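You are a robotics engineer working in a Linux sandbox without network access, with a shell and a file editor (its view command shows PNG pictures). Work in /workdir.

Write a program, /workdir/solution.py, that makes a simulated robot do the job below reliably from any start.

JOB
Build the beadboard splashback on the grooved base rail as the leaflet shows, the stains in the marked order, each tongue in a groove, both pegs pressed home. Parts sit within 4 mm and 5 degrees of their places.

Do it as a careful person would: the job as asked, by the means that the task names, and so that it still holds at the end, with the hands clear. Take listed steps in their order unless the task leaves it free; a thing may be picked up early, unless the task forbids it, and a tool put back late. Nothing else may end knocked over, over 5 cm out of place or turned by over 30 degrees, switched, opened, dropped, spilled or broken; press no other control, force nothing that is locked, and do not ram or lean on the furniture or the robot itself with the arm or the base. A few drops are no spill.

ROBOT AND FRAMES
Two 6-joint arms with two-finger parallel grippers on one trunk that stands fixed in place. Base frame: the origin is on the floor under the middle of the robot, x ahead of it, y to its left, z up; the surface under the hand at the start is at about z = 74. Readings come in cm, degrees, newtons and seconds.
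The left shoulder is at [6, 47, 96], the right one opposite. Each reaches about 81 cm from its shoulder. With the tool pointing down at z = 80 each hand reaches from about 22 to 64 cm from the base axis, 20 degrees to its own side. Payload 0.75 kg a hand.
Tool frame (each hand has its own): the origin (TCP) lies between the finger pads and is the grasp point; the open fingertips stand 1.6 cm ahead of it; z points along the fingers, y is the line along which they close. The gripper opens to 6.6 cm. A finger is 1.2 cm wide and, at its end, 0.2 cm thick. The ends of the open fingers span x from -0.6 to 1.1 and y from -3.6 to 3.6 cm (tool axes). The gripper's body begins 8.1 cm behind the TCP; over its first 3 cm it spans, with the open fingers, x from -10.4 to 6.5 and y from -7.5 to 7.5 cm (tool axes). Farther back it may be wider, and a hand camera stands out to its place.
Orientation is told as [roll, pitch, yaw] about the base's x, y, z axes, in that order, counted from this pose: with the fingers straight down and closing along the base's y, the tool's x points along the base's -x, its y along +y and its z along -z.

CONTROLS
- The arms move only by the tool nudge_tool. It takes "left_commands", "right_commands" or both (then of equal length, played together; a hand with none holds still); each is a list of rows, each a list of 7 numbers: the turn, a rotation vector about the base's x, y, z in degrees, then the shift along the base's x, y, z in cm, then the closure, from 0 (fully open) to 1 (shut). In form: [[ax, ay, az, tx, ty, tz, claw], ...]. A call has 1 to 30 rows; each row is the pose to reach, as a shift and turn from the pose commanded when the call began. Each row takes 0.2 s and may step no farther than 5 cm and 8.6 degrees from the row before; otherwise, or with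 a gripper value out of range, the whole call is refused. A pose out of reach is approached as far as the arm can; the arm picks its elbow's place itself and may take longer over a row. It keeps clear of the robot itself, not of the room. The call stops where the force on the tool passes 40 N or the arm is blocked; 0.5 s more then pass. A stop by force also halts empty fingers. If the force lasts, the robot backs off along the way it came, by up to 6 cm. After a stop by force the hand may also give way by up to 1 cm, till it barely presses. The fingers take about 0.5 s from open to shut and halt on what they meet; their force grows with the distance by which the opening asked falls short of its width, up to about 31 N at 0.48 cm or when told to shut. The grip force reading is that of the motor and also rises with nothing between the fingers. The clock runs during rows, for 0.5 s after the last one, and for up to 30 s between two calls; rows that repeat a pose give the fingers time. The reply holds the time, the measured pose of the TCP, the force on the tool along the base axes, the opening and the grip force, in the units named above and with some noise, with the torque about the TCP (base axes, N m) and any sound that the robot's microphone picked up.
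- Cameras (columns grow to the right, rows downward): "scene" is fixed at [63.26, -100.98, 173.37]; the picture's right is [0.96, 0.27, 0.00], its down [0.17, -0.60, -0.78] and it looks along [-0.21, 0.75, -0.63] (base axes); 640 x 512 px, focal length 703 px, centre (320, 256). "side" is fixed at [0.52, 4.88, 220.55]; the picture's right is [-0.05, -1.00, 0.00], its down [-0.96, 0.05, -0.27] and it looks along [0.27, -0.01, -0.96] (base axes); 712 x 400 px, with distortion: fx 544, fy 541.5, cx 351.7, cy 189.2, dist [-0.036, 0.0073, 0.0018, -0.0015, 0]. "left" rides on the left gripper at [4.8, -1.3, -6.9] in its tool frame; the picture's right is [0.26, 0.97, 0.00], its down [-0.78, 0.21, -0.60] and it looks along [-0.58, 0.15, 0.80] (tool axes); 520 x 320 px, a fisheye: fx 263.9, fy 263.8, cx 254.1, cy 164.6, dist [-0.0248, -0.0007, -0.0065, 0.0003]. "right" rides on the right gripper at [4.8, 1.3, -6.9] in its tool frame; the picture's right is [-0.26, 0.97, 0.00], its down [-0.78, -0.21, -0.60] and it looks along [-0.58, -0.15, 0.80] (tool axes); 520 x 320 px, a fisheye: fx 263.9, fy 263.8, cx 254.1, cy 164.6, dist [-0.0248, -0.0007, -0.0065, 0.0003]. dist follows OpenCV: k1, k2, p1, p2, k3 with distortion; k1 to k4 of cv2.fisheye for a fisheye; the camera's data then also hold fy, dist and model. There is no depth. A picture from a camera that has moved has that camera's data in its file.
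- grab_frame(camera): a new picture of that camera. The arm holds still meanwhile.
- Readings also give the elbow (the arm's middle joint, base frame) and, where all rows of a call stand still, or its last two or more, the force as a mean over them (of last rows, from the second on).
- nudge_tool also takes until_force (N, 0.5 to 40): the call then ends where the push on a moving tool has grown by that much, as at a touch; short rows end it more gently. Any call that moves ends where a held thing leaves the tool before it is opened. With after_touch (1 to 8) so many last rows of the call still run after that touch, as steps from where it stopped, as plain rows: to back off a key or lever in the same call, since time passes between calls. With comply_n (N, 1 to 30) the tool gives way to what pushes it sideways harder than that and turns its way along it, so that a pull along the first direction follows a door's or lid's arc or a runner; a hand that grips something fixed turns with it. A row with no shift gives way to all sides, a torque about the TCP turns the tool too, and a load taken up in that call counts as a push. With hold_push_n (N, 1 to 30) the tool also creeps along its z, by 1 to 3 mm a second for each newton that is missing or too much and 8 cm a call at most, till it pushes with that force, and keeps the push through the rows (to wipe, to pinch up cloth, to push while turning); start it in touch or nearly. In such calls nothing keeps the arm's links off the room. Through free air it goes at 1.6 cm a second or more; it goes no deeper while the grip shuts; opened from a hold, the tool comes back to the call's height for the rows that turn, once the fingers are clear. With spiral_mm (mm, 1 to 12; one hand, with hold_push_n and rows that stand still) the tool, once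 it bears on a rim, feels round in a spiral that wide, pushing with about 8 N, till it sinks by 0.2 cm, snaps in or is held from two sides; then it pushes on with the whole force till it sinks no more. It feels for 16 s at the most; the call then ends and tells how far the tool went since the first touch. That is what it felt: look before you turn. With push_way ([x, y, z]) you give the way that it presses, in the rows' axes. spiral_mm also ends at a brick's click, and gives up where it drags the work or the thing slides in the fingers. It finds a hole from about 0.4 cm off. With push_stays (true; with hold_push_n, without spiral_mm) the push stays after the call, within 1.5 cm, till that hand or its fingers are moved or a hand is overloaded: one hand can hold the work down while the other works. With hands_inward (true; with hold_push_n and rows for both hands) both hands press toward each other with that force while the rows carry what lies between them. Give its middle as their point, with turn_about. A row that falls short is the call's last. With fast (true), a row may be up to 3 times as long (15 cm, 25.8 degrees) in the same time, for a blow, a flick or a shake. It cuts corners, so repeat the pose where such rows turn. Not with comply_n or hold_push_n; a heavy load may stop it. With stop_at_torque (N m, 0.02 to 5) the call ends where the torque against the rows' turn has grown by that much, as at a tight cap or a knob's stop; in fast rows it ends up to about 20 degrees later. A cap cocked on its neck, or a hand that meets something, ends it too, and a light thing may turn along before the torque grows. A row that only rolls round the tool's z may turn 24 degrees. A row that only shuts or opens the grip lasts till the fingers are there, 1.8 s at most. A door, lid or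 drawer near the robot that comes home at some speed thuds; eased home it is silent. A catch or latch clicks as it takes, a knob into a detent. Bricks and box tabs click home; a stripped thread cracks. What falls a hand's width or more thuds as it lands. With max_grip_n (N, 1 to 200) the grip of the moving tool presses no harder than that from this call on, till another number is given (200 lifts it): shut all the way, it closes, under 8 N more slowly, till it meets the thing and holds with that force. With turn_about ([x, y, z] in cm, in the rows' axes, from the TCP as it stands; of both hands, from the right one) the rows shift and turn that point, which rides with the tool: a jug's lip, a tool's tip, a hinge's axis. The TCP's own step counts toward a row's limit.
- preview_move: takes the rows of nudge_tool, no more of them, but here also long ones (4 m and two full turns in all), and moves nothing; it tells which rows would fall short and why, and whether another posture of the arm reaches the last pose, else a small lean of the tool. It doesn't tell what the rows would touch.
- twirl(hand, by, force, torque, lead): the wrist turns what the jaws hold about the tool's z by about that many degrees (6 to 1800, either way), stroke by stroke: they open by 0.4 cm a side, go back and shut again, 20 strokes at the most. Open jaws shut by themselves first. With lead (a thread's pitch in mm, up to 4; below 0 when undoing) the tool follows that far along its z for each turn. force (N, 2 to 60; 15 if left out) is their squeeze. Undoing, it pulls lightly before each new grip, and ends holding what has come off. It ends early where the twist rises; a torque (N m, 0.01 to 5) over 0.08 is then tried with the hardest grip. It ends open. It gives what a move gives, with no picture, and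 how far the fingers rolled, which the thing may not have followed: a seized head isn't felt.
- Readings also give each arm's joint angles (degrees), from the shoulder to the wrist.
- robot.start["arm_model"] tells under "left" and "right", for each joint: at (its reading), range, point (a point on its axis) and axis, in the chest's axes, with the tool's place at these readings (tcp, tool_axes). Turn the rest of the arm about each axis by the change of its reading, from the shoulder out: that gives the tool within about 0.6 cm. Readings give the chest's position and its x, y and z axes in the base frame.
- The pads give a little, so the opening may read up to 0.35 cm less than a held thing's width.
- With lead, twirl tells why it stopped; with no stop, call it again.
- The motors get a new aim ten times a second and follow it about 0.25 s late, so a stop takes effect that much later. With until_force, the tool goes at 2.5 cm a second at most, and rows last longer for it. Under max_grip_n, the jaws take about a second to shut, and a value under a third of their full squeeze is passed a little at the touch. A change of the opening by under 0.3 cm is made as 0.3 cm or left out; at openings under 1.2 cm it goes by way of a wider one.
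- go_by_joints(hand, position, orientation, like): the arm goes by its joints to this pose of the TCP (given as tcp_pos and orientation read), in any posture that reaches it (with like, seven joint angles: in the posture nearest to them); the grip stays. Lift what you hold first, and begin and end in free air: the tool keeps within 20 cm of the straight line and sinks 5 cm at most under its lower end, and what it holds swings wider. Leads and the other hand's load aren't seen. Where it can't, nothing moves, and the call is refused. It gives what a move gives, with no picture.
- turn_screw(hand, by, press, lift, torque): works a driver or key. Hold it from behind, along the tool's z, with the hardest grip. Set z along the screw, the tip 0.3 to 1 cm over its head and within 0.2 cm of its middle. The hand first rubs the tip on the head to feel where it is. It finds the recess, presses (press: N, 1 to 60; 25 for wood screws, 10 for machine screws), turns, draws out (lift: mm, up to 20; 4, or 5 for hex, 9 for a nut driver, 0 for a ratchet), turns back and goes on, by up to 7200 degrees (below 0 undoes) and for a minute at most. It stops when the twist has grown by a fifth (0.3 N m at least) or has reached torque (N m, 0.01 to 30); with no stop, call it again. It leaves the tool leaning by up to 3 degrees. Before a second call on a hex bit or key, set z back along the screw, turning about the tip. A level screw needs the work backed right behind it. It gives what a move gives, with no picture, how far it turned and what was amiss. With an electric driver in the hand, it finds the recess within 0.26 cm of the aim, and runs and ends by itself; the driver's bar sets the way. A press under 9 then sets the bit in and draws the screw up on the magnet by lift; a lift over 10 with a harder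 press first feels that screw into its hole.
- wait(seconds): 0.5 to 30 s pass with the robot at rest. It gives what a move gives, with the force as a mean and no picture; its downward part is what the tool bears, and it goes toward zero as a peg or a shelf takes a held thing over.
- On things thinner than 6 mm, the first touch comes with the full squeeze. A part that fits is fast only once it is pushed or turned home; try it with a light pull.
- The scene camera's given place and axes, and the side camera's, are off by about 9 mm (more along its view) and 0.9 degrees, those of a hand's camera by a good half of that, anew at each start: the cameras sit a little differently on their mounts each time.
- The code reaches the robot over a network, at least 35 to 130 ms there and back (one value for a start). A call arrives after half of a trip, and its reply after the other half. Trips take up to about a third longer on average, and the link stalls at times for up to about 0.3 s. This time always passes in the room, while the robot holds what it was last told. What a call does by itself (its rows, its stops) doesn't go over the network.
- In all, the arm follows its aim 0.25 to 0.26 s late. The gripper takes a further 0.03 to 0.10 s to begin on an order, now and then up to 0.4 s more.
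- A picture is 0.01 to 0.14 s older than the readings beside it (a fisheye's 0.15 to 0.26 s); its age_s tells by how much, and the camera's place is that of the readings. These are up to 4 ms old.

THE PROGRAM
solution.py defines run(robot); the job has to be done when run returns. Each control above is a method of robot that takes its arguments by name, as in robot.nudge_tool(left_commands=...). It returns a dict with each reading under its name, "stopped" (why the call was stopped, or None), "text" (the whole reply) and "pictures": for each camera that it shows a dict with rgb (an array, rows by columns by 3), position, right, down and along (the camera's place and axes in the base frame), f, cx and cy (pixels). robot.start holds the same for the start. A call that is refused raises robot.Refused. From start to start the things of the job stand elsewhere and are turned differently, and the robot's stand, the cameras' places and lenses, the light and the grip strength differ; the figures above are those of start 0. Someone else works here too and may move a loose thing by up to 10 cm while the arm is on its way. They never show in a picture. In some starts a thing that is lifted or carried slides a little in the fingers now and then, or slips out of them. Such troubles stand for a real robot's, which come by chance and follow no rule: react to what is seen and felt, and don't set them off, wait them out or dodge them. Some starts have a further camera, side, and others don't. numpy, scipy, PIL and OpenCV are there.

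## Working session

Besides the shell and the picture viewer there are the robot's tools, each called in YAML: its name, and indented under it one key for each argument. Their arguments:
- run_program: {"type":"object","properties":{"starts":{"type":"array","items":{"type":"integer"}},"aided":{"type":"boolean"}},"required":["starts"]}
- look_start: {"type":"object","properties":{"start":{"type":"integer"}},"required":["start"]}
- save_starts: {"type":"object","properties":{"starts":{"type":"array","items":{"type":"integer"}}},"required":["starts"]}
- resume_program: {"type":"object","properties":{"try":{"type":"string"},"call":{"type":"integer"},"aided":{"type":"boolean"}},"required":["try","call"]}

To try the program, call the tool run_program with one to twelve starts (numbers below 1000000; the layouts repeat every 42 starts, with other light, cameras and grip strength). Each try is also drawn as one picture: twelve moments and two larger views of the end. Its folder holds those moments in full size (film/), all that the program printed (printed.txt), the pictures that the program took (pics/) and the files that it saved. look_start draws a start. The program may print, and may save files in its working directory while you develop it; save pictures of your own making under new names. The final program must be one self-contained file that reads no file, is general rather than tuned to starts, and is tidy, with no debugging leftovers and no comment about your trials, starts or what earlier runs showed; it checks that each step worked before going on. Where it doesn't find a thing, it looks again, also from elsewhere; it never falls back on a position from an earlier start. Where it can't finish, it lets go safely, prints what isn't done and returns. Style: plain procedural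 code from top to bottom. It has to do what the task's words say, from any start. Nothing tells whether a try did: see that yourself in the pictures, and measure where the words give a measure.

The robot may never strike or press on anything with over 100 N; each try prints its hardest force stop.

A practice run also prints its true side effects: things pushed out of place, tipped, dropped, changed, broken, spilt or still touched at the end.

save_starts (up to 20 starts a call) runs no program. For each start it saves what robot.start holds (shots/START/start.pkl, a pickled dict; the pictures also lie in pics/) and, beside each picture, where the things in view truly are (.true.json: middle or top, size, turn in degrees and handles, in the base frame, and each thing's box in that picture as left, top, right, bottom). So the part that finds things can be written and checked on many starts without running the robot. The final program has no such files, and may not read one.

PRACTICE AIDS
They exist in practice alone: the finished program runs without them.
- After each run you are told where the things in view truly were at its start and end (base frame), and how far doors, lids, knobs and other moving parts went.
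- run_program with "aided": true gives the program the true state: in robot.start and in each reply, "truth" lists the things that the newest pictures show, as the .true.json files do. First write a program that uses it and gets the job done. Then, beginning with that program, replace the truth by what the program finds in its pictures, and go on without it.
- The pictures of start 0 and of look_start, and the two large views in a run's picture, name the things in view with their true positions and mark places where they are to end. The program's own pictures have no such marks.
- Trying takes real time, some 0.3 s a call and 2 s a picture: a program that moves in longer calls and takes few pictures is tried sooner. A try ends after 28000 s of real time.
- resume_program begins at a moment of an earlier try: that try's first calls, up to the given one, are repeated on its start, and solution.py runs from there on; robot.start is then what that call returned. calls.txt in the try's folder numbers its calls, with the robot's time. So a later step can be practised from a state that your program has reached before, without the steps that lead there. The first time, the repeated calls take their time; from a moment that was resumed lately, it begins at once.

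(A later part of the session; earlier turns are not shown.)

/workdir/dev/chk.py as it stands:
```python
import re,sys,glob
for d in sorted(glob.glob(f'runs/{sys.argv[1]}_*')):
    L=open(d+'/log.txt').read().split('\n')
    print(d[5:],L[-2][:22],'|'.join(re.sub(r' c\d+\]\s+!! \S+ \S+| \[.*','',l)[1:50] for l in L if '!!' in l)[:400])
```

run_program:
  starts: [141,145,152,153,168,179,180,181,184,189,191,197]

```text
start 141: the program ran to its end; ended at 2001 s after 759 calls; force stops 0; side effects: none; picture: runs/034_start141/film.png
truly, at the start (base frame, cm): bare pine board middle [46.6, 23.1, 82.5], turned -90.0 degrees; honey pine board middle [29.8, -45.5, 82.5], turned -90.0 degrees; bare pine board middle [52.2, -45.5, 82.5], turned -90.0 degrees; honey pine board middle [29.8, 25.5, 82.5], turned -90.0 degrees; walnut pine board middle [41.0, 25.5, 82.5], turned -90.0 degrees; walnut pine board middle [46.6, -47.9, 82.5], turned -90.0 degrees; honey pine board middle [35.4, -47.9, 82.5], turned -90.0 degrees; bare pine board middle [35.4, 23.1, 82.5], turned -90.0 degrees; honey pine board middle [52.2, 25.5, 82.5], turned -90.0 degrees; bare pine board middle [41.0, -45.5, 82.5], turned -90.0 degrees; tongued post middle [38.6, -0.4, 75.3], turned 172.0 degrees; grooved post middle [30.2, -26.3, 75.3], turned 8.0 degrees; cap rail middle [63.6, -25.0, 75.1], turned -85.0 degrees; locking peg middle [37.7, -32.7, 74.8], turned 104.0 degrees; locking peg middle [39.2, -16.1, 74.8], turned -82.0 degrees
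truly, at the end (base frame, cm): bare pine board middle [49.5, -0.1, 84.6], turned -90.0 degrees; honey pine board middle [49.5, -4.5, 84.6], turned -90.0 degrees; bare pine board middle [49.5, -30.9, 84.6], turned -90.0 degrees; honey pine board middle [49.5, 4.3, 84.6], turned -90.0 degrees; walnut pine board middle [49.5, -8.9, 84.6], turned -90.0 degrees; walnut pine board middle [49.5, -13.3, 84.6], turned -90.0 degrees; honey pine board middle [49.5, -17.7, 84.6], turned -90.0 degrees; bare pine board middle [49.5, 8.7, 84.6], turned -90.0 degrees; honey pine board middle [49.5, -26.5, 84.6], turned -90.0 degrees; bare pine board middle [49.5, -22.1, 84.6], turned -90.0 degrees; tongued post middle [49.5, 12.7, 83.8], turned -90.0 degrees; grooved post middle [49.5, -34.9, 83.8], turned -90.0 degrees; cap rail middle [49.5, -11.0, 92.7], turned -90.0 degrees; locking peg middle [49.5, -34.9, 93.1], turned 165.0 degrees; locking peg middle [49.5, 13.0, 93.1], turned 144.0 degrees
The splashback is built.
['113s the tongued post is no longer where it was', '631s a board does not go onto the tongue']

start 145: the program ran to its end; ended at 1822 s after 735 calls; force stops 0; side effects: none; picture: runs/034_start145/film.png
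truly, at the start (base frame, cm): bare pine board middle [51.6, 38.1, 82.5], turned -90.0 degrees; honey pine board middle [34.8, -30.5, 82.5], turned -90.0 degrees; bare pine board middle [57.2, -30.5, 82.5], turned -90.0 degrees; honey pine board middle [34.8, 40.5, 82.5], turned -90.0 degrees; walnut pine board middle [46.0, 40.5, 82.5], turned -90.0 degrees; walnut pine board middle [51.6, -32.9, 82.5], turned -90.0 degrees; honey pine board middle [40.4, -32.9, 82.5], turned -90.0 degrees; bare pine board middle [40.4, 38.1, 82.5], turned -90.0 degrees; honey pine board middle [57.2, 40.5, 82.5], turned -90.0 degrees; bare pine board middle [46.0, -30.5, 82.5], turned -90.0 degrees; tongued post middle [30.1, 19.7, 75.3], turned 177.0 degrees; grooved post middle [32.6, -13.2, 75.3], turned 0.0 degrees; cap rail middle [41.5, 2.5, 75.1], turned -86.0 degrees; locking peg middle [59.1, 3.8, 74.8], turned -17.0 degrees; locking peg middle [49.0, 31.0, 74.8], turned -166.0 degrees
truly, at the end (base frame, cm): bare pine board middle [54.5, 14.9, 84.6], turned -90.0 degrees; honey pine board middle [54.5, 10.5, 84.6], turned -90.0 degrees; bare pine board middle [54.5, -15.9, 84.6], turned -90.0 degrees; honey pine board middle [54.5, 19.3, 84.6], turned -90.0 degrees; walnut pine board middle [54.5, 6.1, 84.6], turned -90.0 degrees; walnut pine board middle [54.5, 1.7, 84.6], turned -90.0 degrees; honey pine board middle [54.5, -2.7, 84.6], turned -90.0 degrees; bare pine board middle [54.5, 23.7, 84.6], turned -90.0 degrees; honey pine board middle [54.5, -11.5, 84.6], turned -90.0 degrees; bare pine board middle [54.5, -7.1, 84.6], turned -90.0 degrees; tongued post middle [54.5, 27.7, 83.8], turned -90.0 degrees; grooved post middle [54.5, -19.9, 83.8], turned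 -90.0 degrees; cap rail middle [54.5, 4.0, 92.7], turned -90.0 degrees; locking peg middle [54.5, -19.9, 93.1], turned -95.0 degrees; locking peg middle [54.5, 28.0, 93.1], turned -141.0 degrees
The splashback is built.
['1457s the grooved post is no longer where it was']

start 152: the program ran to its end; ended at 2216 s after 898 calls; force stops 1, the hardest at 44 N; side effects: none; picture: runs/034_start152/film.png
truly, at the start (base frame, cm): bare pine board middle [46.6, 43.1, 82.5], turned -90.0 degrees; honey pine board middle [29.8, -25.5, 82.5], turned -90.0 degrees; bare pine board middle [52.2, -25.5, 82.5], turned -90.0 degrees; honey pine board middle [29.8, 45.5, 82.5], turned -90.0 degrees; walnut pine board middle [41.0, 45.5, 82.5], turned -90.0 degrees; walnut pine board middle [46.6, -27.9, 82.5], turned -90.0 degrees; honey pine board middle [35.4, -27.9, 82.5], turned -90.0 degrees; bare pine board middle [35.4, 43.1, 82.5], turned -90.0 degrees; honey pine board middle [52.2, 45.5, 82.5], turned -90.0 degrees; bare pine board middle [41.0, -25.5, 82.5], turned -90.0 degrees; tongued post middle [41.2, 19.1, 75.3], turned -176.0 degrees; grooved post middle [33.6, -5.4, 75.3], turned 0.0 degrees; cap rail middle [62.1, 21.0, 75.1], turned -91.0 degrees; locking peg middle [53.4, 31.5, 74.8], turned -169.0 degrees; locking peg middle [53.3, 25.8, 75.1], turned -115.0 degrees
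truly, at the end (base frame, cm): bare pine board middle [49.5, 19.9, 84.6], turned -90.0 degrees; honey pine board middle [49.5, 15.5, 84.6], turned -90.0 degrees; bare pine board middle [49.5, -10.9, 84.6], turned -90.0 degrees; honey pine board middle [49.5, 24.3, 84.6], turned -90.0 degrees; walnut pine board middle [49.5, 11.1, 84.6], turned -90.0 degrees; walnut pine board middle [49.5, 6.7, 84.6], turned -90.0 degrees; honey pine board middle [49.5, 2.3, 84.6], turned -90.0 degrees; bare pine board middle [49.5, 28.7, 84.6], turned -90.0 degrees; honey pine board middle [49.5, -6.5, 84.6], turned -90.0 degrees; bare pine board middle [49.5, -2.1, 84.6], turned -90.0 degrees; tongued post middle [49.5, 32.7, 83.8], turned -90.0 degrees; grooved post middle [49.5, -14.9, 83.8], turned -90.0 degrees; cap rail middle [49.5, 9.0, 92.7], turned -90.0 degrees; locking peg middle [49.5, 33.0, 93.1], turned 58.0 degrees; locking peg middle [49.5, -14.9, 93.1], turned -39.0 degrees
The splashback is built.
['487s the board cannot be brought in as it is held', '487s the board cannot be brought in as it is held', '1604s the board does not go in']

start 153: the program ran to its end; ended at 1716 s after 697 calls; force stops 0; side effects: none; picture: runs/034_start153/film.png
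truly, at the start (base frame, cm): bare pine board middle [46.6, 38.1, 82.5], turned -90.0 degrees; honey pine board middle [29.8, -30.5, 82.5], turned -90.0 degrees; bare pine board middle [52.2, -30.5, 82.5], turned -90.0 degrees; honey pine board middle [29.8, 40.5, 82.5], turned -90.0 degrees; walnut pine board middle [41.0, 40.5, 82.5], turned -90.0 degrees; walnut pine board middle [46.6, -32.9, 82.5], turned -90.0 degrees; honey pine board middle [35.4, -32.9, 82.5], turned -90.0 degrees; bare pine board middle [35.4, 38.1, 82.5], turned -90.0 degrees; honey pine board middle [52.2, 40.5, 82.5], turned -90.0 degrees; bare pine board middle [41.0, -30.5, 82.5], turned -90.0 degrees; tongued post middle [29.3, 23.2, 75.3], turned -177.0 degrees; grooved post middle [30.6, -12.4, 75.3], turned 26.0 degrees; cap rail middle [42.0, 2.2, 75.1], turned -93.0 degrees; locking peg middle [37.1, 32.5, 74.8], turned 94.0 degrees; locking peg middle [63.7, 13.5, 74.8], turned -42.0 degrees
truly, at the end (base frame, cm): bare pine board middle [49.5, 14.9, 84.6], turned -90.0 degrees; honey pine board middle [49.5, 10.5, 84.6], turned -90.0 degrees; bare pine board middle [49.5, -15.9, 84.6], turned -90.0 degrees; honey pine board middle [49.5, 19.3, 84.6], turned -90.0 degrees; walnut pine board middle [49.5, 6.1, 84.6], turned -90.0 degrees; walnut pine board middle [49.5, 1.7, 84.6], turned -90.0 degrees; honey pine board middle [49.5, -2.7, 84.6], turned -90.0 degrees; bare pine board middle [49.5, 23.7, 84.6], turned -90.0 degrees; honey pine board middle [49.5, -11.5, 84.6], turned -90.0 degrees; bare pine board middle [49.5, -7.1, 84.6], turned -90.0 degrees; tongued post middle [49.5, 27.7, 83.8], turned -90.0 degrees; grooved post middle [49.5, -19.9, 83.8], turned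 -90.0 degrees; cap rail middle [49.5, 4.0, 92.7], turned -90.0 degrees; locking peg middle [49.5, 28.0, 93.2], turned -155.0 degrees; locking peg middle [49.5, -19.9, 93.1], turned 156.0 degrees
The splashback is built.
['794s a board does not go onto the tongue', '898s a board does not go onto the tongue']

start 168: the program ran to its end; ended at 927 s after 341 calls; force stops 0; side effects: none; picture: runs/034_start168/film.png
truly, at the start (base frame, cm): bare pine board middle [46.6, 33.1, 82.5], turned -90.0 degrees; honey pine board middle [29.8, -35.5, 82.5], turned -90.0 degrees; bare pine board middle [52.2, -35.5, 82.5], turned -90.0 degrees; honey pine board middle [29.8, 35.5, 82.5], turned -90.0 degrees; walnut pine board middle [41.0, 35.5, 82.5], turned -90.0 degrees; walnut pine board middle [46.6, -37.9, 82.5], turned -90.0 degrees; honey pine board middle [35.4, -37.9, 82.5], turned -90.0 degrees; bare pine board middle [35.4, 33.1, 82.5], turned -90.0 degrees; honey pine board middle [52.2, 35.5, 82.5], turned -90.0 degrees; bare pine board middle [41.0, -35.5, 82.5], turned -90.0 degrees; tongued post middle [29.9, 18.7, 75.3], turned 170.0 degrees; grooved post middle [29.2, -17.0, 75.3], turned -4.0 degrees; cap rail middle [37.5, -1.0, 75.1], turned -90.0 degrees; locking peg middle [45.2, 6.7, 74.8], turned -68.0 degrees; locking peg middle [43.6, -13.2, 74.8], turned 171.0 degrees
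truly, at the end (base frame, cm): bare pine board middle [46.6, 33.1, 82.5], turned -90.0 degrees; honey pine board middle [29.8, -35.5, 82.5], turned -90.0 degrees; bare pine board middle [52.2, -35.5, 82.5], turned -90.0 degrees; honey pine board middle [34.9, -27.3, 77.1], turned -156.0 degrees; walnut pine board middle [41.0, 35.5, 82.5], turned -90.0 degrees; walnut pine board middle [46.6, -37.9, 82.5], turned -90.0 degrees; honey pine board middle [35.4, -38.0, 82.5], turned -90.0 degrees; bare pine board middle [35.4, 33.1, 82.5], turned -90.0 degrees; honey pine board middle [52.2, 35.5, 82.5], turned -90.0 degrees; bare pine board middle [41.0, -35.5, 82.5], turned -90.0 degrees; tongued post middle [29.9, 18.7, 75.3], turned 170.0 degrees; grooved post middle [28.9, -16.9, 75.3], turned -7.0 degrees; cap rail middle [37.5, -1.0, 75.1], turned -90.0 degrees; locking peg middle [42.7, -13.3, 74.8], turned 10.0 degrees; locking peg middle [41.4, -12.7, 74.8], turned 173.0 degrees
Not done: left post, board 1, board 2, board 3, board 4, board 5, board 6, board 7, board 8, board 9, board 10, right post, cap, left peg, right peg (the board cannot be brought in as it is held).
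['892s the board cannot be brought in as it is held', '892s the board cannot be brought in as it is held', '892s the board cannot be brought in as it is held', '892s the board cannot be brought in as it is held', '892s the board cannot be brought in as it is held', '892s the board cannot be brought in as it is held', '892s the board cannot be brought in as it is held', '892s the board cannot be brought in as it is held', '892s the board cannot be brought in as it is held', '892s the board cannot

start 179: the program ran to its end; ended at 1593 s after 617 calls; force stops 0; side effects: none; picture: runs/034_start179/film.png
truly, at the start (base frame, cm): bare pine board middle [51.6, 38.1, 82.5], turned -90.0 degrees; honey pine board middle [34.8, -30.5, 82.5], turned -90.0 degrees; bare pine board middle [57.2, -30.5, 82.5], turned -90.0 degrees; honey pine board middle [34.8, 40.5, 82.5], turned -90.0 degrees; walnut pine board middle [46.0, 40.5, 82.5], turned -90.0 degrees; walnut pine board middle [51.6, -32.9, 82.5], turned -90.0 degrees; honey pine board middle [40.4, -32.9, 82.5], turned -90.0 degrees; bare pine board middle [40.4, 38.1, 82.5], turned -90.0 degrees; honey pine board middle [57.2, 40.5, 82.5], turned -90.0 degrees; bare pine board middle [46.0, -30.5, 82.5], turned -90.0 degrees; tongued post middle [37.3, 19.9, 75.3], turned 179.0 degrees; grooved post middle [33.4, -14.5, 75.3], turned 17.0 degrees; cap rail middle [46.1, 6.0, 75.1], turned -85.0 degrees; locking peg middle [63.5, 28.7, 74.8], turned 58.0 degrees; locking peg middle [63.1, 13.3, 74.8], turned -164.0 degrees
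truly, at the end (base frame, cm): bare pine board middle [54.5, 14.9, 84.6], turned -90.0 degrees; honey pine board middle [54.5, 10.5, 84.6], turned -90.0 degrees; bare pine board middle [54.5, -15.9, 84.6], turned -90.0 degrees; honey pine board middle [54.5, 19.3, 84.6], turned -90.0 degrees; walnut pine board middle [54.5, 6.1, 84.6], turned -90.0 degrees; walnut pine board middle [54.5, 1.7, 84.6], turned -90.0 degrees; honey pine board middle [54.5, -2.7, 84.6], turned -90.0 degrees; bare pine board middle [54.5, 23.7, 84.6], turned -90.0 degrees; honey pine board middle [54.5, -11.5, 84.6], turned -90.0 degrees; bare pine board middle [54.5, -7.1, 84.6], turned -90.0 degrees; tongued post middle [54.5, 27.7, 83.8], turned -90.0 degrees; grooved post middle [54.5, -19.9, 83.8], turned -90.0 degrees; cap rail middle [54.5, 4.0, 92.7], turned -90.0 degrees; locking peg middle [54.5, 27.9, 93.1], turned -162.0 degrees; locking peg middle [54.5, -19.9, 93.1], turned -123.0 degrees
The splashback is built.
[]

start 180: the program ran to its end; ended at 1463 s after 656 calls; force stops 1, the hardest at 43 N; side effects: none; picture: runs/034_start180/film.png
truly, at the start (base frame, cm): bare pine board middle [51.6, 43.1, 82.5], turned -90.0 degrees; honey pine board middle [34.8, -25.5, 82.5], turned -90.0 degrees; bare pine board middle [57.2, -25.5, 82.5], turned -90.0 degrees; honey pine board middle [34.8, 45.5, 82.5], turned -90.0 degrees; walnut pine board middle [46.0, 45.5, 82.5], turned -90.0 degrees; walnut pine board middle [51.6, -27.9, 82.5], turned -90.0 degrees; honey pine board middle [40.4, -27.9, 82.5], turned -90.0 degrees; bare pine board middle [40.4, 43.1, 82.5], turned -90.0 degrees; honey pine board middle [57.2, 45.5, 82.5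], turned -90.0 degrees; bare pine board middle [46.0, -25.5, 82.5], turned -90.0 degrees; tongued post middle [31.1, 28.8, 75.3], turned 175.0 degrees; grooved post middle [33.5, -7.1, 75.3], turned 0.0 degrees; cap rail middle [41.0, 7.9, 75.1], turned -87.0 degrees; locking peg middle [48.3, 11.5, 74.8], turned 137.0 degrees; locking peg middle [28.9, -5.3, 74.8], turned 158.0 degrees
truly, at the end (base frame, cm): bare pine board middle [54.5, 19.9, 84.6], turned -90.0 degrees; honey pine board middle [54.5, 15.5, 84.6], turned -90.0 degrees; bare pine board middle [54.5, -10.9, 84.6], turned -90.0 degrees; honey pine board middle [54.5, 24.3, 84.6], turned -90.0 degrees; walnut pine board middle [54.5, 11.1, 84.6], turned -90.0 degrees; walnut pine board middle [54.5, 6.7, 84.6], turned -90.0 degrees; honey pine board middle [54.5, 2.3, 84.6], turned -90.0 degrees; bare pine board middle [54.5, 28.7, 84.6], turned -90.0 degrees; honey pine board middle [54.5, -6.5, 84.6], turned -90.0 degrees; bare pine board middle [54.5, -2.1, 84.6], turned -90.0 degrees; tongued post middle [54.5, 32.7, 83.8], turned -90.0 degrees; grooved post middle [54.5, -14.9, 83.8], turned -90.0 degrees; cap rail middle [54.5, 9.0, 92.7], turned -90.0 degrees; locking peg middle [54.5, 33.0, 93.1], turned -145.0 degrees; locking peg middle [54.5, -14.9, 93.1], turned -113.0 degrees
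The splashback is built.
['455s a pose is out of reach', '476s the arm did not get where it was sent']

start 181: the program ran to its end; ended at 1733 s after 702 calls; force stops 0; side effects: none; picture: runs/034_start181/film.png
truly, at the start (base frame, cm): bare pine board middle [51.6, 38.1, 82.5], turned -90.0 degrees; honey pine board middle [34.8, -30.5, 82.5], turned -90.0 degrees; bare pine board middle [57.2, -30.5, 82.5], turned -90.0 degrees; honey pine board middle [34.8, 40.5, 82.5], turned -90.0 degrees; walnut pine board middle [46.0, 40.5, 82.5], turned -90.0 degrees; walnut pine board middle [51.6, -32.9, 82.5], turned -90.0 degrees; honey pine board middle [40.4, -32.9, 82.5], turned -90.0 degrees; bare pine board middle [40.4, 38.1, 82.5], turned -90.0 degrees; honey pine board middle [57.2, 40.5, 82.5], turned -90.0 degrees; bare pine board middle [46.0, -30.5, 82.5], turned -90.0 degrees; tongued post middle [31.0, 19.3, 75.3], turned 179.0 degrees; grooved post middle [32.4, -14.2, 75.3], turned -2.0 degrees; cap rail middle [43.3, 2.8, 75.1], turned -98.0 degrees; locking peg middle [51.2, -5.1, 74.8], turned 89.0 degrees; locking peg middle [31.1, -26.7, 74.8], turned 23.0 degrees
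truly, at the end (base frame, cm): bare pine board middle [54.5, 14.9, 84.6], turned -90.0 degrees; honey pine board middle [54.5, 10.5, 84.6], turned -90.0 degrees; bare pine board middle [54.5, -15.9, 84.6], turned -90.0 degrees; honey pine board middle [54.5, 19.3, 84.6], turned -90.0 degrees; walnut pine board middle [54.5, 6.1, 84.6], turned -90.0 degrees; walnut pine board middle [54.5, 1.7, 84.6], turned -90.0 degrees; honey pine board middle [54.5, -2.7, 84.6], turned -90.0 degrees; bare pine board middle [54.5, 23.7, 84.6], turned -90.0 degrees; honey pine board middle [54.5, -11.5, 84.6], turned -90.0 degrees; bare pine board middle [54.5, -7.1, 84.6], turned -90.0 degrees; tongued post middle [54.5, 27.7, 83.8], turned -90.0 degrees; grooved post middle [54.5, -19.9, 83.8], turned -90.0 degrees; cap rail middle [54.5, 4.1, 92.7], turned -90.0 degrees; locking peg middle [54.5, 28.0, 93.1], turned 135.0 degrees; locking peg middle [54.5, -19.9, 93.1], turned 117.0 degrees
The splashback is built.
['661s the fingers missed the board']

start 184: the program ran to its end; ended at 1484 s after 635 calls; force stops 0; side effects: none; picture: runs/034_start184/film.png
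truly, at the start (base frame, cm): bare pine board middle [51.6, 38.1, 82.5], turned -90.0 degrees; honey pine board middle [34.8, -30.5, 82.5], turned -90.0 degrees; bare pine board middle [57.2, -30.5, 82.5], turned -90.0 degrees; honey pine board middle [34.8, 40.5, 82.5], turned -90.0 degrees; walnut pine board middle [46.0, 40.5, 82.5], turned -90.0 degrees; walnut pine board middle [51.6, -32.9, 82.5], turned -90.0 degrees; honey pine board middle [40.4, -32.9, 82.5], turned -90.0 degrees; bare pine board middle [40.4, 38.1, 82.5], turned -90.0 degrees; honey pine board middle [57.2, 40.5, 82.5], turned -90.0 degrees; bare pine board middle [46.0, -30.5, 82.5], turned -90.0 degrees; tongued post middle [33.3, 22.8, 75.3], turned 169.0 degrees; grooved post middle [30.4, -13.2, 75.3], turned 6.0 degrees; cap rail middle [43.6, 1.2, 75.1], turned -89.0 degrees; locking peg middle [49.0, 18.9, 74.8], turned -173.0 degrees; locking peg middle [36.4, -6.1, 74.8], turned 132.0 degrees
truly, at the end (base frame, cm): bare pine board middle [54.5, 14.9, 84.6], turned -90.0 degrees; honey pine board middle [54.5, 10.5, 84.6], turned -90.0 degrees; bare pine board middle [54.5, -15.9, 84.6], turned -90.0 degrees; honey pine board middle [54.5, 19.3, 84.6], turned -90.0 degrees; walnut pine board middle [54.5, 6.1, 84.6], turned -90.0 degrees; walnut pine board middle [54.5, 1.7, 84.6], turned -90.0 degrees; honey pine board middle [54.5, -2.7, 84.6], turned -90.0 degrees; bare pine board middle [54.5, 23.7, 84.6], turned -90.0 degrees; honey pine board middle [54.5, -11.5, 84.6], turned -90.0 degrees; bare pine board middle [54.5, -7.1, 84.6], turned -90.0 degrees; tongued post middle [54.5, 27.7, 83.8], turned -90.0 degrees; grooved post middle [54.5, -19.9, 83.8], turned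 -90.0 degrees; cap rail middle [54.5, 4.0, 92.7], turned -90.0 degrees; locking peg middle [54.5, 28.0, 93.1], turned 110.0 degrees; locking peg middle [54.5, -19.9, 93.1], turned 107.0 degrees
The splashback is built.
[]

start 189: the program ran to its end; ended at 1906 s after 721 calls; force stops 0; side effects: none; picture: runs/034_start189/film.png
truly, at the start (base frame, cm): bare pine board middle [51.6, 23.1, 82.5], turned -90.0 degrees; honey pine board middle [34.8, -45.5, 82.5], turned -90.0 degrees; bare pine board middle [57.2, -45.5, 82.5], turned -90.0 degrees; honey pine board middle [34.8, 25.5, 82.5], turned -90.0 degrees; walnut pine board middle [46.0, 25.5, 82.5], turned -90.0 degrees; walnut pine board middle [51.6, -47.9, 82.5], turned -90.0 degrees; honey pine board middle [40.4, -47.9, 82.5], turned -90.0 degrees; bare pine board middle [40.4, 23.1, 82.5], turned -90.0 degrees; honey pine board middle [57.2, 25.5, 82.5], turned -90.0 degrees; bare pine board middle [46.0, -45.5, 82.5], turned -90.0 degrees; tongued post middle [35.6, 5.9, 75.3], turned 175.0 degrees; grooved post middle [31.7, -31.4, 75.3], turned 10.0 degrees; cap rail middle [43.9, -10.6, 75.1], turned -92.0 degrees; locking peg middle [37.5, -9.7, 74.8], turned 128.0 degrees; locking peg middle [62.5, -33.9, 74.8], turned 111.0 degrees
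truly, at the end (base frame, cm): bare pine board middle [54.5, -0.1, 84.6], turned -90.0 degrees; honey pine board middle [54.5, -4.5, 84.6], turned -90.0 degrees; bare pine board middle [54.5, -30.9, 84.6], turned -90.0 degrees; honey pine board middle [54.5, 4.3, 84.6], turned -90.0 degrees; walnut pine board middle [54.5, -8.9, 84.6], turned -90.0 degrees; walnut pine board middle [54.5, -13.3, 84.6], turned -90.0 degrees; honey pine board middle [54.5, -17.7, 84.6], turned -90.0 degrees; bare pine board middle [54.5, 8.7, 84.6], turned -90.0 degrees; honey pine board middle [54.5, -26.5, 84.6], turned -90.0 degrees; bare pine board middle [54.5, -22.1, 84.6], turned -90.0 degrees; tongued post middle [54.5, 12.7, 83.8], turned -90.0 degrees; grooved post middle [54.5, -35.0, 83.8], turned -90.0 degrees; cap rail middle [54.5, -11.0, 92.7], turned -90.0 degrees; locking peg middle [54.5, 13.0, 93.1], turned 85.0 degrees; locking peg middle [54.5, -35.0, 93.1], turned 122.0 degrees
The splashback is built.
['450s a board does not go onto the tongue']

start 191: the program ran to its end; ended at 1578 s after 654 calls; force stops 0; side effects: none; picture: runs/034_start191/film.png
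truly, at the start (base frame, cm): bare pine board middle [46.6, 28.1, 82.5], turned -90.0 degrees; honey pine board middle [29.8, -40.5, 82.5], turned -90.0 degrees; bare pine board middle [52.2, -40.5, 82.5], turned -90.0 degrees; honey pine board middle [29.8, 30.5, 82.5], turned -90.0 degrees; walnut pine board middle [41.0, 30.5, 82.5], turned -90.0 degrees; walnut pine board middle [46.6, -42.9, 82.5], turned -90.0 degrees; honey pine board middle [35.4, -42.9, 82.5], turned -90.0 degrees; bare pine board middle [35.4, 28.1, 82.5], turned -90.0 degrees; honey pine board middle [52.2, 30.5, 82.5], turned -90.0 degrees; bare pine board middle [41.0, -40.5, 82.5], turned -90.0 degrees; tongued post middle [26.8, 13.9, 75.3], turned -179.0 degrees; grooved post middle [28.4, -19.4, 75.3], turned 0.0 degrees; cap rail middle [35.3, -4.5, 75.1], turned 93.0 degrees; locking peg middle [42.1, -15.0, 74.8], turned 172.0 degrees; locking peg middle [56.6, -14.4, 74.8], turned 156.0 degrees; leaflet middle [76.9, -11.9, 87.3], turned -81.0 degrees
truly, at the end (base frame, cm): bare pine board middle [49.5, 4.9, 84.6], turned -90.0 degrees; honey pine board middle [49.5, 0.5, 84.6], turned -90.0 degrees; bare pine board middle [49.5, -25.9, 84.6], turned -90.0 degrees; honey pine board middle [49.5, 9.3, 84.6], turned -90.0 degrees; walnut pine board middle [49.5, -3.9, 84.6], turned -90.0 degrees; walnut pine board middle [49.5, -8.3, 84.6], turned -90.0 degrees; honey pine board middle [49.5, -12.7, 84.6], turned -90.0 degrees; bare pine board middle [49.5, 13.7, 84.6], turned -90.0 degrees; honey pine board middle [49.5, -21.5, 84.6], turned -90.0 degrees; bare pine board middle [49.5, -17.1, 84.6], turned -90.0 degrees; tongued post middle [49.5, 17.7, 83.8], turned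 -90.0 degrees; grooved post middle [49.5, -29.9, 83.8], turned -90.0 degrees; cap rail middle [49.5, -6.0, 92.7], turned 90.0 degrees; locking peg middle [49.5, -29.9, 93.1], turned 149.0 degrees; locking peg middle [49.5, 17.9, 93.1], turned -50.0 degrees
The splashback is built.
['98s the peg is no longer where it was']

start 197: the program ran to its end; ended at 1646 s after 721 calls; force stops 0; side effects: none; picture: runs/034_start197/film.png
truly, at the start (base frame, cm): bare pine board middle [46.6, 28.1, 82.5], turned -90.0 degrees; honey pine board middle [29.8, -40.5, 82.5], turned -90.0 degrees; bare pine board middle [52.2, -40.5, 82.5], turned -90.0 degrees; honey pine board middle [29.8, 30.5, 82.5], turned -90.0 degrees; walnut pine board middle [41.0, 30.5, 82.5], turned -90.0 degrees; walnut pine board middle [46.6, -42.9, 82.5], turned -90.0 degrees; honey pine board middle [35.4, -42.9, 82.5], turned -90.0 degrees; bare pine board middle [35.4, 28.1, 82.5], turned -90.0 degrees; honey pine board middle [52.2, 30.5, 82.5], turned -90.0 degrees; bare pine board middle [41.0, -40.5, 82.5], turned -90.0 degrees; tongued post middle [27.2, 9.7, 75.3], turned 180.0 degrees; grooved post middle [27.5, -23.5, 75.3], turned 0.0 degrees; cap rail middle [35.8, -4.1, 75.1], turned -85.0 degrees; locking peg middle [43.8, 0.5, 74.8], turned 142.0 degrees; locking peg middle [60.5, -13.0, 74.8], turned 159.0 degrees
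truly, at the end (base frame, cm): bare pine board middle [49.5, 4.9, 84.6], turned -90.0 degrees; honey pine board middle [49.5, 0.5, 84.6], turned -90.0 degrees; bare pine board middle [49.5, -25.9, 84.6], turned -90.0 degrees; honey pine board middle [49.5, 9.3, 84.6], turned -90.0 degrees; walnut pine board middle [49.5, -3.9, 84.6], turned -90.0 degrees; walnut pine board middle [49.5, -8.3, 84.6], turned -90.0 degrees; honey pine board middle [49.5, -12.7, 84.6], turned -90.0 degrees; bare pine board middle [49.5, 13.7, 84.6], turned -90.0 degrees; honey pine board middle [49.5, -21.5, 84.6], turned -90.0 degrees; bare pine board middle [49.5, -17.1, 84.6], turned -90.0 degrees; tongued post middle [49.5, 17.7, 83.8], turned -90.0 degrees; grooved post middle [49.5, -29.9, 83.8], turned -90.0 degrees; cap rail middle [49.5, -6.0, 92.7], turned -90.0 degrees; locking peg middle [49.5, 17.9, 93.1], turned 82.0 degrees; locking peg middle [49.5, -29.9, 93.1], turned -88.0 degrees
The splashback is built.
[]
```

```bash
cd /workdir; wc -l src/*.py; python3 dev/chk.py 034 | head -80
```

```text
    85 src/p1_geometry.py
    95 src/p2_arms.py
    99 src/p3_things.py
   226 src/p4_vision.py
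   154 src/p5_calib.py
   240 src/p6_motion.py
   137 src/p7_look.py
   272 src/p8_find.py
   193 src/p9_plan.py
   187 src/pa_handle.py
   600 src/pb_fit.py
   209 src/pc_main.py
  2497 total
034_start141 [2001s c759] end cpu 1 113s the tongued post is no longer where it was|631s a board does not go onto the tongue
034_start145 [1822s c735] end cpu 1 1457s the grooved post is no longer where it was
034_start152 [2216s c898] end cpu 1 487s the board cannot be brought in as it is held|487s the board cannot be brought in as it is held|1604s the board does not go in
034_start153 [1716s c697] end cpu 1 794s a board does not go onto the tongue|898s a board does not go onto the tongue
034_start168 [927s c341] end cpu 94 892s the board cannot be brought in as it is held|892s the board cannot be brought in as it is held|892s the board cannot be brought in as it is held|892s the board cannot be brought in as it is held|892s the board cannot be brought in as it is held|892s the board cannot be brought in as it is held|892s the board cannot be brought in as it is held|892s the board cannot be brought in as it is held|
034_start179 [1593s c617] end cpu 1 
034_start180 [1463s c656] end cpu 8 455s a pose is out of reach|476s the arm did not get where it was sent
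034_start181 [1733s c702] end cpu 1 661s the fingers missed the board
034_start184 [1484s c635] end cpu 8 
034_start189 [1906s c721] end cpu 1 450s a board does not go onto the tongue
034_start191 [1578s c654] end cpu 1 98s the peg is no longer where it was
034_start197 [1646s c721] end cpu 1 
```

```bash
cd /workdir; cat src/p1_geometry.py src/p2_arms.py src/p3_things.py
```

```text
"""Builds the beadboard splashback with two arms. Lengths are in cm, angles in radians."""
import time
from types import SimpleNamespace as Record

import cv2
import numpy as np
from numpy.linalg import inv, norm
from scipy.optimize import linear_sum_assignment
from scipy.spatial.transform import Rotation

DEG = np.pi / 180
TABLE = 74.0
UP = np.array([0.0, 0.0, 1.0])

state = Record()


class GiveUp(Exception):
    """Raised with the reason why the job cannot be finished."""


# ---------------------------------------------------------------- poses

def pose(turn=None, at=(0, 0, 0)):
    T = np.eye(4)
    T[:3, 3] = at
    if turn is not None:
        T[:3, :3] = turn
    return T


def shift(x=0.0, y=0.0, z=0.0):
    return pose(at=(x, y, z))


def spin(axis, angle):
    """Turn about a coordinate axis; takes an array of angles too."""
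    angle = np.asarray(angle, float)
    T = np.broadcast_to(np.eye(4), angle.shape + (4, 4)).copy()
    i, j = (axis + 1) % 3, (axis + 2) % 3
    T[..., i, i] = T[..., j, j] = np.cos(angle)
    T[..., j, i] = np.sin(angle)
    T[..., i, j] = -T[..., j, i]
    return T


def twist(v):
    """Pose from a shift and a rotation vector."""
    return pose(Rotation.from_rotvec(v[3:]).as_matrix(), v[:3])


def untwist(T):
    return np.r_[T[:3, 3], Rotation.from_matrix(T[:3, :3]).as_rotvec()]


def gap(A, B):
    """Shift and rotation vector from pose B to pose A, in the base's axes."""
    return np.r_[A[:3, 3] - B[:3, 3], Rotation.from_matrix(A[:3, :3] @ B[:3, :3].T).as_rotvec()]


def nudged(T, v):
    """Pose T shifted and turned about its own origin, in the base's axes."""
    return pose(Rotation.from_rotvec(v[3:]).as_matrix() @ T[:3, :3], T[:3, 3] + v[:3])


def apply(T, points):
    return np.asarray(points, float) @ np.swapaxes(T[..., :3, :3], -1, -2) + (
        T[:3, 3] if T.ndim == 2 else T[..., None, :3, 3])


def unit(v):
    return v / (norm(v, axis=-1, keepdims=True) + 1e-12)


def grid(*axes):
    return np.stack(np.meshgrid(*axes, indexing="ij"), -1).reshape(-1, len(axes)).astype(float)


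def between(A, B, step=1.0, turn=4 * DEG):
    """Poses on the straight line from A to B, both included."""
    v = gap(B, A)
    n = int(max(1, np.ceil(norm(v[:3]) / step), np.ceil(norm(v[3:]) / turn)))
    return np.array([nudged(A, v * k / n) for k in range(n + 1)])


# ---------------------------------------------------------------- arms

REAL_JOINTS = [0, 1, 3, 4, 5, 6]
JOINT_LOW = np.array([-120, -70, 24, -160, 14, -168]) * DEG
JOINT_HIGH = np.array([120, 68, 165, 160, 118, 168]) * DEG
SAG = np.array([0, -0.15, -0.17, -0.55, -0.45, 0])
FRICTION = np.array([0.25, 0.2, 0.45, 0.12, 0.12, 0.28])
STIFFNESS = np.array([43, 265, 227, 78, 37, 10.4]) * 100
OPENING = 6.6


def make_arm(start, name):
    model = start["arm_model"][name]
    points = np.array(model["point"]) + start["chest position"]
    side = 1 if name == "left" else -1
    upper = points[3] - points[1]
    arm = Record(name=name, side=side, shoulder=points[1], signs=np.array([-side, 1, 1, -side, 1, -side]),
                 upper=norm(upper), fore=norm(points[5] - points[3]),
                 crank=np.arctan2(norm(upper[:2]), upper[2]) - model["at"][1] * DEG,
                 hand=norm(np.add(model["tcp"], start["chest position"]) - points[5]),
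                 opening=OPENING, held=None, grip=None, slack=np.zeros(6), failed_at=[])
    take_reading(arm, start)
    arm.aim, arm.command = arm.joints, arm.joints + lag(arm, arm.joints, arm.slack)
    return arm


def take_reading(arm, reply):
    turn = Rotation.from_euler("xyz", reply[arm.name + "_orientation"], degrees=True).as_matrix()
    rough = np.array(reply[arm.name + "_joint angles"])[REAL_JOINTS] * DEG * arm.signs
    tool = pose(turn @ np.diag([-1.0, 1.0, -1.0]), reply[arm.name + "_tcp_pos"])
    J = jacobian(arm, rough)
    weights = np.r_[1, 1, 1, 20, 20, 20][:, None] ** 2
    arm.joints = rough + np.linalg.solve(J.T @ (weights * J) + 20 * np.eye(6),
                                         J.T @ (weights[:, 0] * gap(tool, links(arm, rough)[-1])))
    arm.width = reply[arm.name + "_width"]
    arm.wrench = np.r_[reply[arm.name + "_contact_force"], np.multiply(reply[arm.name + "_moment"], 100)]


def links(arm, u):
    """Frames at the six joints and the tool, for joint angles u (an array of them too)."""
    waist = shift(*arm.shoulder) @ spin(2, u[..., 0])
    upper = waist @ spin(1, u[..., 1])
    fore = upper @ shift(arm.upper * np.sin(arm.crank), 0, arm.upper * np.cos(arm.crank)) @ spin(1, u[..., 2])
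    roll = fore @ shift(z=arm.fore) @ spin(2, u[..., 3])
    wrist = roll @ spin(1, u[..., 4])
    flange = wrist @ spin(2, u[..., 5])
    return waist, upper, fore, roll, wrist, flange, flange @ shift(z=arm.hand)


def jacobian(arm, u):
    frames = links(arm, u)
    axes = np.stack([F[..., :3, k] for F, k in zip(frames, (2, 1, 1, 2, 1, 2))], -2)
    origins = np.stack([F[..., :3, 3] for F in frames[:6]], -2)
    return np.swapaxes(np.concatenate([np.cross(axes, frames[6][..., None, :3, 3] - origins), axes], -1), -1, -2)


def joints_for(arm, T):
    """Joint angles that put the tool at T (an array of poses too); NaN where there are none."""
    w = T[..., :3, 3] - arm.hand * T[..., :3, 2] - arm.shoulder
    cosine = ((w ** 2).sum(-1) - arm.upper ** 2 - arm.fore ** 2) / (2 * arm.upper * arm.fore)
    bend = np.arccos(np.where(abs(cosine) < 1, cosine, np.nan))
    waist = np.arctan2(w[..., 1], w[..., 0])
    lift = (np.arctan2(norm(w[..., :2], axis=-1), w[..., 2]) - arm.crank
            - np.arctan2(arm.fore * np.sin(bend), arm.upper + arm.fore * np.cos(bend)))
    elbow = bend + arm.crank
    W = np.swapaxes(spin(2, waist) @ spin(1, lift + elbow), -1, -2) @ T
    return np.stack([waist, lift, elbow, np.arctan2(W[..., 1, 2], W[..., 0, 2]),
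                     np.arccos(np.clip(W[..., 2, 2], -1, 1)), np.arctan2(W[..., 2, 1], -W[..., 2, 0])], -1)


def strain(u):
    """Near zero in the middle of the joints' ranges, growing toward their ends, infinite beyond them."""
    spare = np.nan_to_num(np.minimum(u - JOINT_LOW, JOINT_HIGH - u), nan=-1)
    return np.where(spare.min(-1) > 0, np.exp(-abs(spare) / (10 * DEG)).sum(-1), np.inf)


def gravity_torque(arm, u, load=0.0):
    """Torque of the arm's weight about each joint, in N m."""
    frames = links(arm, u)
    masses = ((1, (2, 0, 20), 0.8), (2, (0, 0, 17), 0.73), (4, (0, 0, 4), 0.12),
              (5, (-1.5, 0, 10), 0.65), (6, (0, 0, 0), load))
    torque = np.zeros(u.shape)
    for link, centre, mass in masses:
        at = frames[link][..., :3, :3] @ np.array(centre, float) + frames[link][..., :3, 3]
        for j, k in list(enumerate((2, 1, 1, 2, 1, 2)))[:link + 1]:
            torque[..., j] -= 0.0981 * mass * np.cross(frames[j][..., :3, k], at - frames[j][..., :3, 3])[..., 2]
    return torque


def lag(arm, u, slack):
    """How far the command must lead the joints; slack (-1 to 1) tells which way each joint last moved."""
    torque = gravity_torque(arm, u)
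    return (SAG * torque + slack * (FRICTION + [0, 0.075, 0, 0, 0, 0] * abs(torque))) * DEG


# ---------------------------------------------------------------- things
# The panel's frame: origin under the middle of the rail, x the way the panel grows (left to right),
# y away from the robot, z up. A part's own frame lies like the panel's when the part is in its place.

RAIL_TOP = 4.3
SLOT_FLOOR = 2.6
CAP_TOP = 19.8
POST_X = 23.9
POST_Z = 9.75
PITCH = 4.4
BOARD_COUNT = 10
UPRIGHTS = ("board", "tongued post", "grooved post")
RACK_SLOTS = [(x + 2.4 * (i % 2), -19.7 + 5.6 * i) for x in (-36.5, 34.5) for i in range(5)]


def rectangle(x0, x1, y0, y1):
    return [(x0, y0), (x1, y0), (x1, y1), (x0, y1)]


def circle(radius):
    return [(radius * np.cos(a), radius * np.sin(a)) for a in np.arange(16) * np.pi / 8]


def make_shape(prisms, boxes, spacing=0.35):
    """Samples along the edges of upright prisms (point, direction, two face normals), and solid boxes.

    A prism is its profile, its lowest and highest z, and the size of its lower end as a share of the profile's.
    """
    samples = []
    for profile, low, high, taper in prisms:
        bottom, top = (np.c_[size * np.array(profile), np.full(len(profile), z)] for size, z in ((taper, low), (1, high)))
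        sides = np.roll(top, -1, 0) - top
        normals = unit(np.cross(sides, top - bottom))
        for k, side in enumerate(sides):
            edges = [(bottom[k], taper * side, normals[k], -UP), (top[k], side, normals[k], UP)]
            if np.cross(sides[k - 1], side)[2] > 0:
                edges.append((bottom[k], top[k] - bottom[k], normals[k - 1], normals[k]))
            for start, run, first, second in edges:
                n = max(1, round(norm(run) / spacing))
                samples += [(start + run * (i + 0.5) / n, run / n, first, second) for i in range(n)]
    boxes = np.array(boxes, float).reshape(-1, 3, 2).transpose(0, 2, 1)
    skin = [grid(*[np.linspace(a, b, 2 + int((b - a) / 1.1)) for a, b in box.T]) for box in boxes]
    return Record(samples=np.array(samples), boxes=boxes, skin=np.concatenate(skin))


def block_shape(boxes, spacing=0.35):
    return make_shape([(rectangle(*b[:4]), b[4], b[5], 1) for b in boxes], boxes, spacing)


POST_BOXES = [(-1.8, 1.8, -1.3, 1.3, -5.35, 7.85), (-1.22, 1.22, -0.55, 0.55, -8.85, -5.35),
              (-1.2, 1.2, -0.6, 0.6, 7.85, 8.85)]
BOARD_HALF = [(-1.9, -0.24), (-2.4, -0.24), (-2.4, -0.6), (1.5, -0.6), (1.95, -0.38), (1.95, -0.2), (2.4, -0.19)]
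SHAPES = {
    "fixture": block_shape([(-26.5, 26.5, -2.2, 2.2, 0, RAIL_TOP), (-39.9, -30.7, -21.7, 4.7, 0, 3),
                            (31.1, 40.3, -21.7, 4.7, 0, 3), (-4.2, 4.2, -22.4, -19.6, 0, 2.8)], 0.6),
    "board": make_shape([(BOARD_HALF + [(x, -y) for x, y in BOARD_HALF[::-1]], -8, 8, 1)],
                        [(-2.4, 1.6, -0.6, 0.6, -8, 8), (1.6, 2.4, -0.19, 0.19, -8, 8)]),
    "tongued post": block_shape(POST_BOXES + [(1.8, 2.2, -0.19, 0.19, -5.35, 7.85)]),
    "grooved post": block_shape(POST_BOXES),
    "cap": block_shape([(-26.5, 26.5, -1.8, 1.8, -1.1, 1.1)], 0.5),
    "leaflet": block_shape([(-21, 21, 0, 0.4, 0, 30.4)], 0.8),
    "panel": block_shape([(-26.5, 26.5, -1.8, 1.8, 0, CAP_TOP)], 5),
    "peg": make_shape([(circle(0.8), 0.7, 1.9, 1), (circle(0.28), -1.7, 0.7, 1), (circle(0.28), -1.9, -1.7, 0.6)],
                      [(-0.56, 0.56, -0.56, 0.56, 0.7, 1.9), (-0.19, 0.19, -0.19, 0.19, -1.85, 0.7)], 0.15),
}


def add_thing(kind, T, where):
    """Enters a thing in the picture of the world; where is "fixed", "rack", "table", "hand", "panel" or "lost"."""
    thing = Record(kind=kind, shape=SHAPES[kind], T=T, where=where, stain=None, stayed=False, has_fallen=False)
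    state.things.append(thing)
    return thing


def obstacles(*but):
    return [thing for thing in state.things if thing.where != "lost" and not any(thing is exempt for exempt in but)]


def lost_things():
    return [thing for thing in state.things if thing.where == "lost"]


def things_of(kind):
    return [thing for thing in state.things if thing.kind == kind]


def in_panel(x, y=0.0, z=0.0):
    return state.fixture.T @ shift(x, y, z)


def free_slots():
    slots = [in_panel(x, y, 8.5) for x, y in RACK_SLOTS]
    return [T for T in slots if not any(t.where == "rack" and norm((t.T - T)[:3, 3]) < 2 for t in state.things)]


def board_x(index):
    return 1.8 - POST_X + 2.4 + PITCH * index
```

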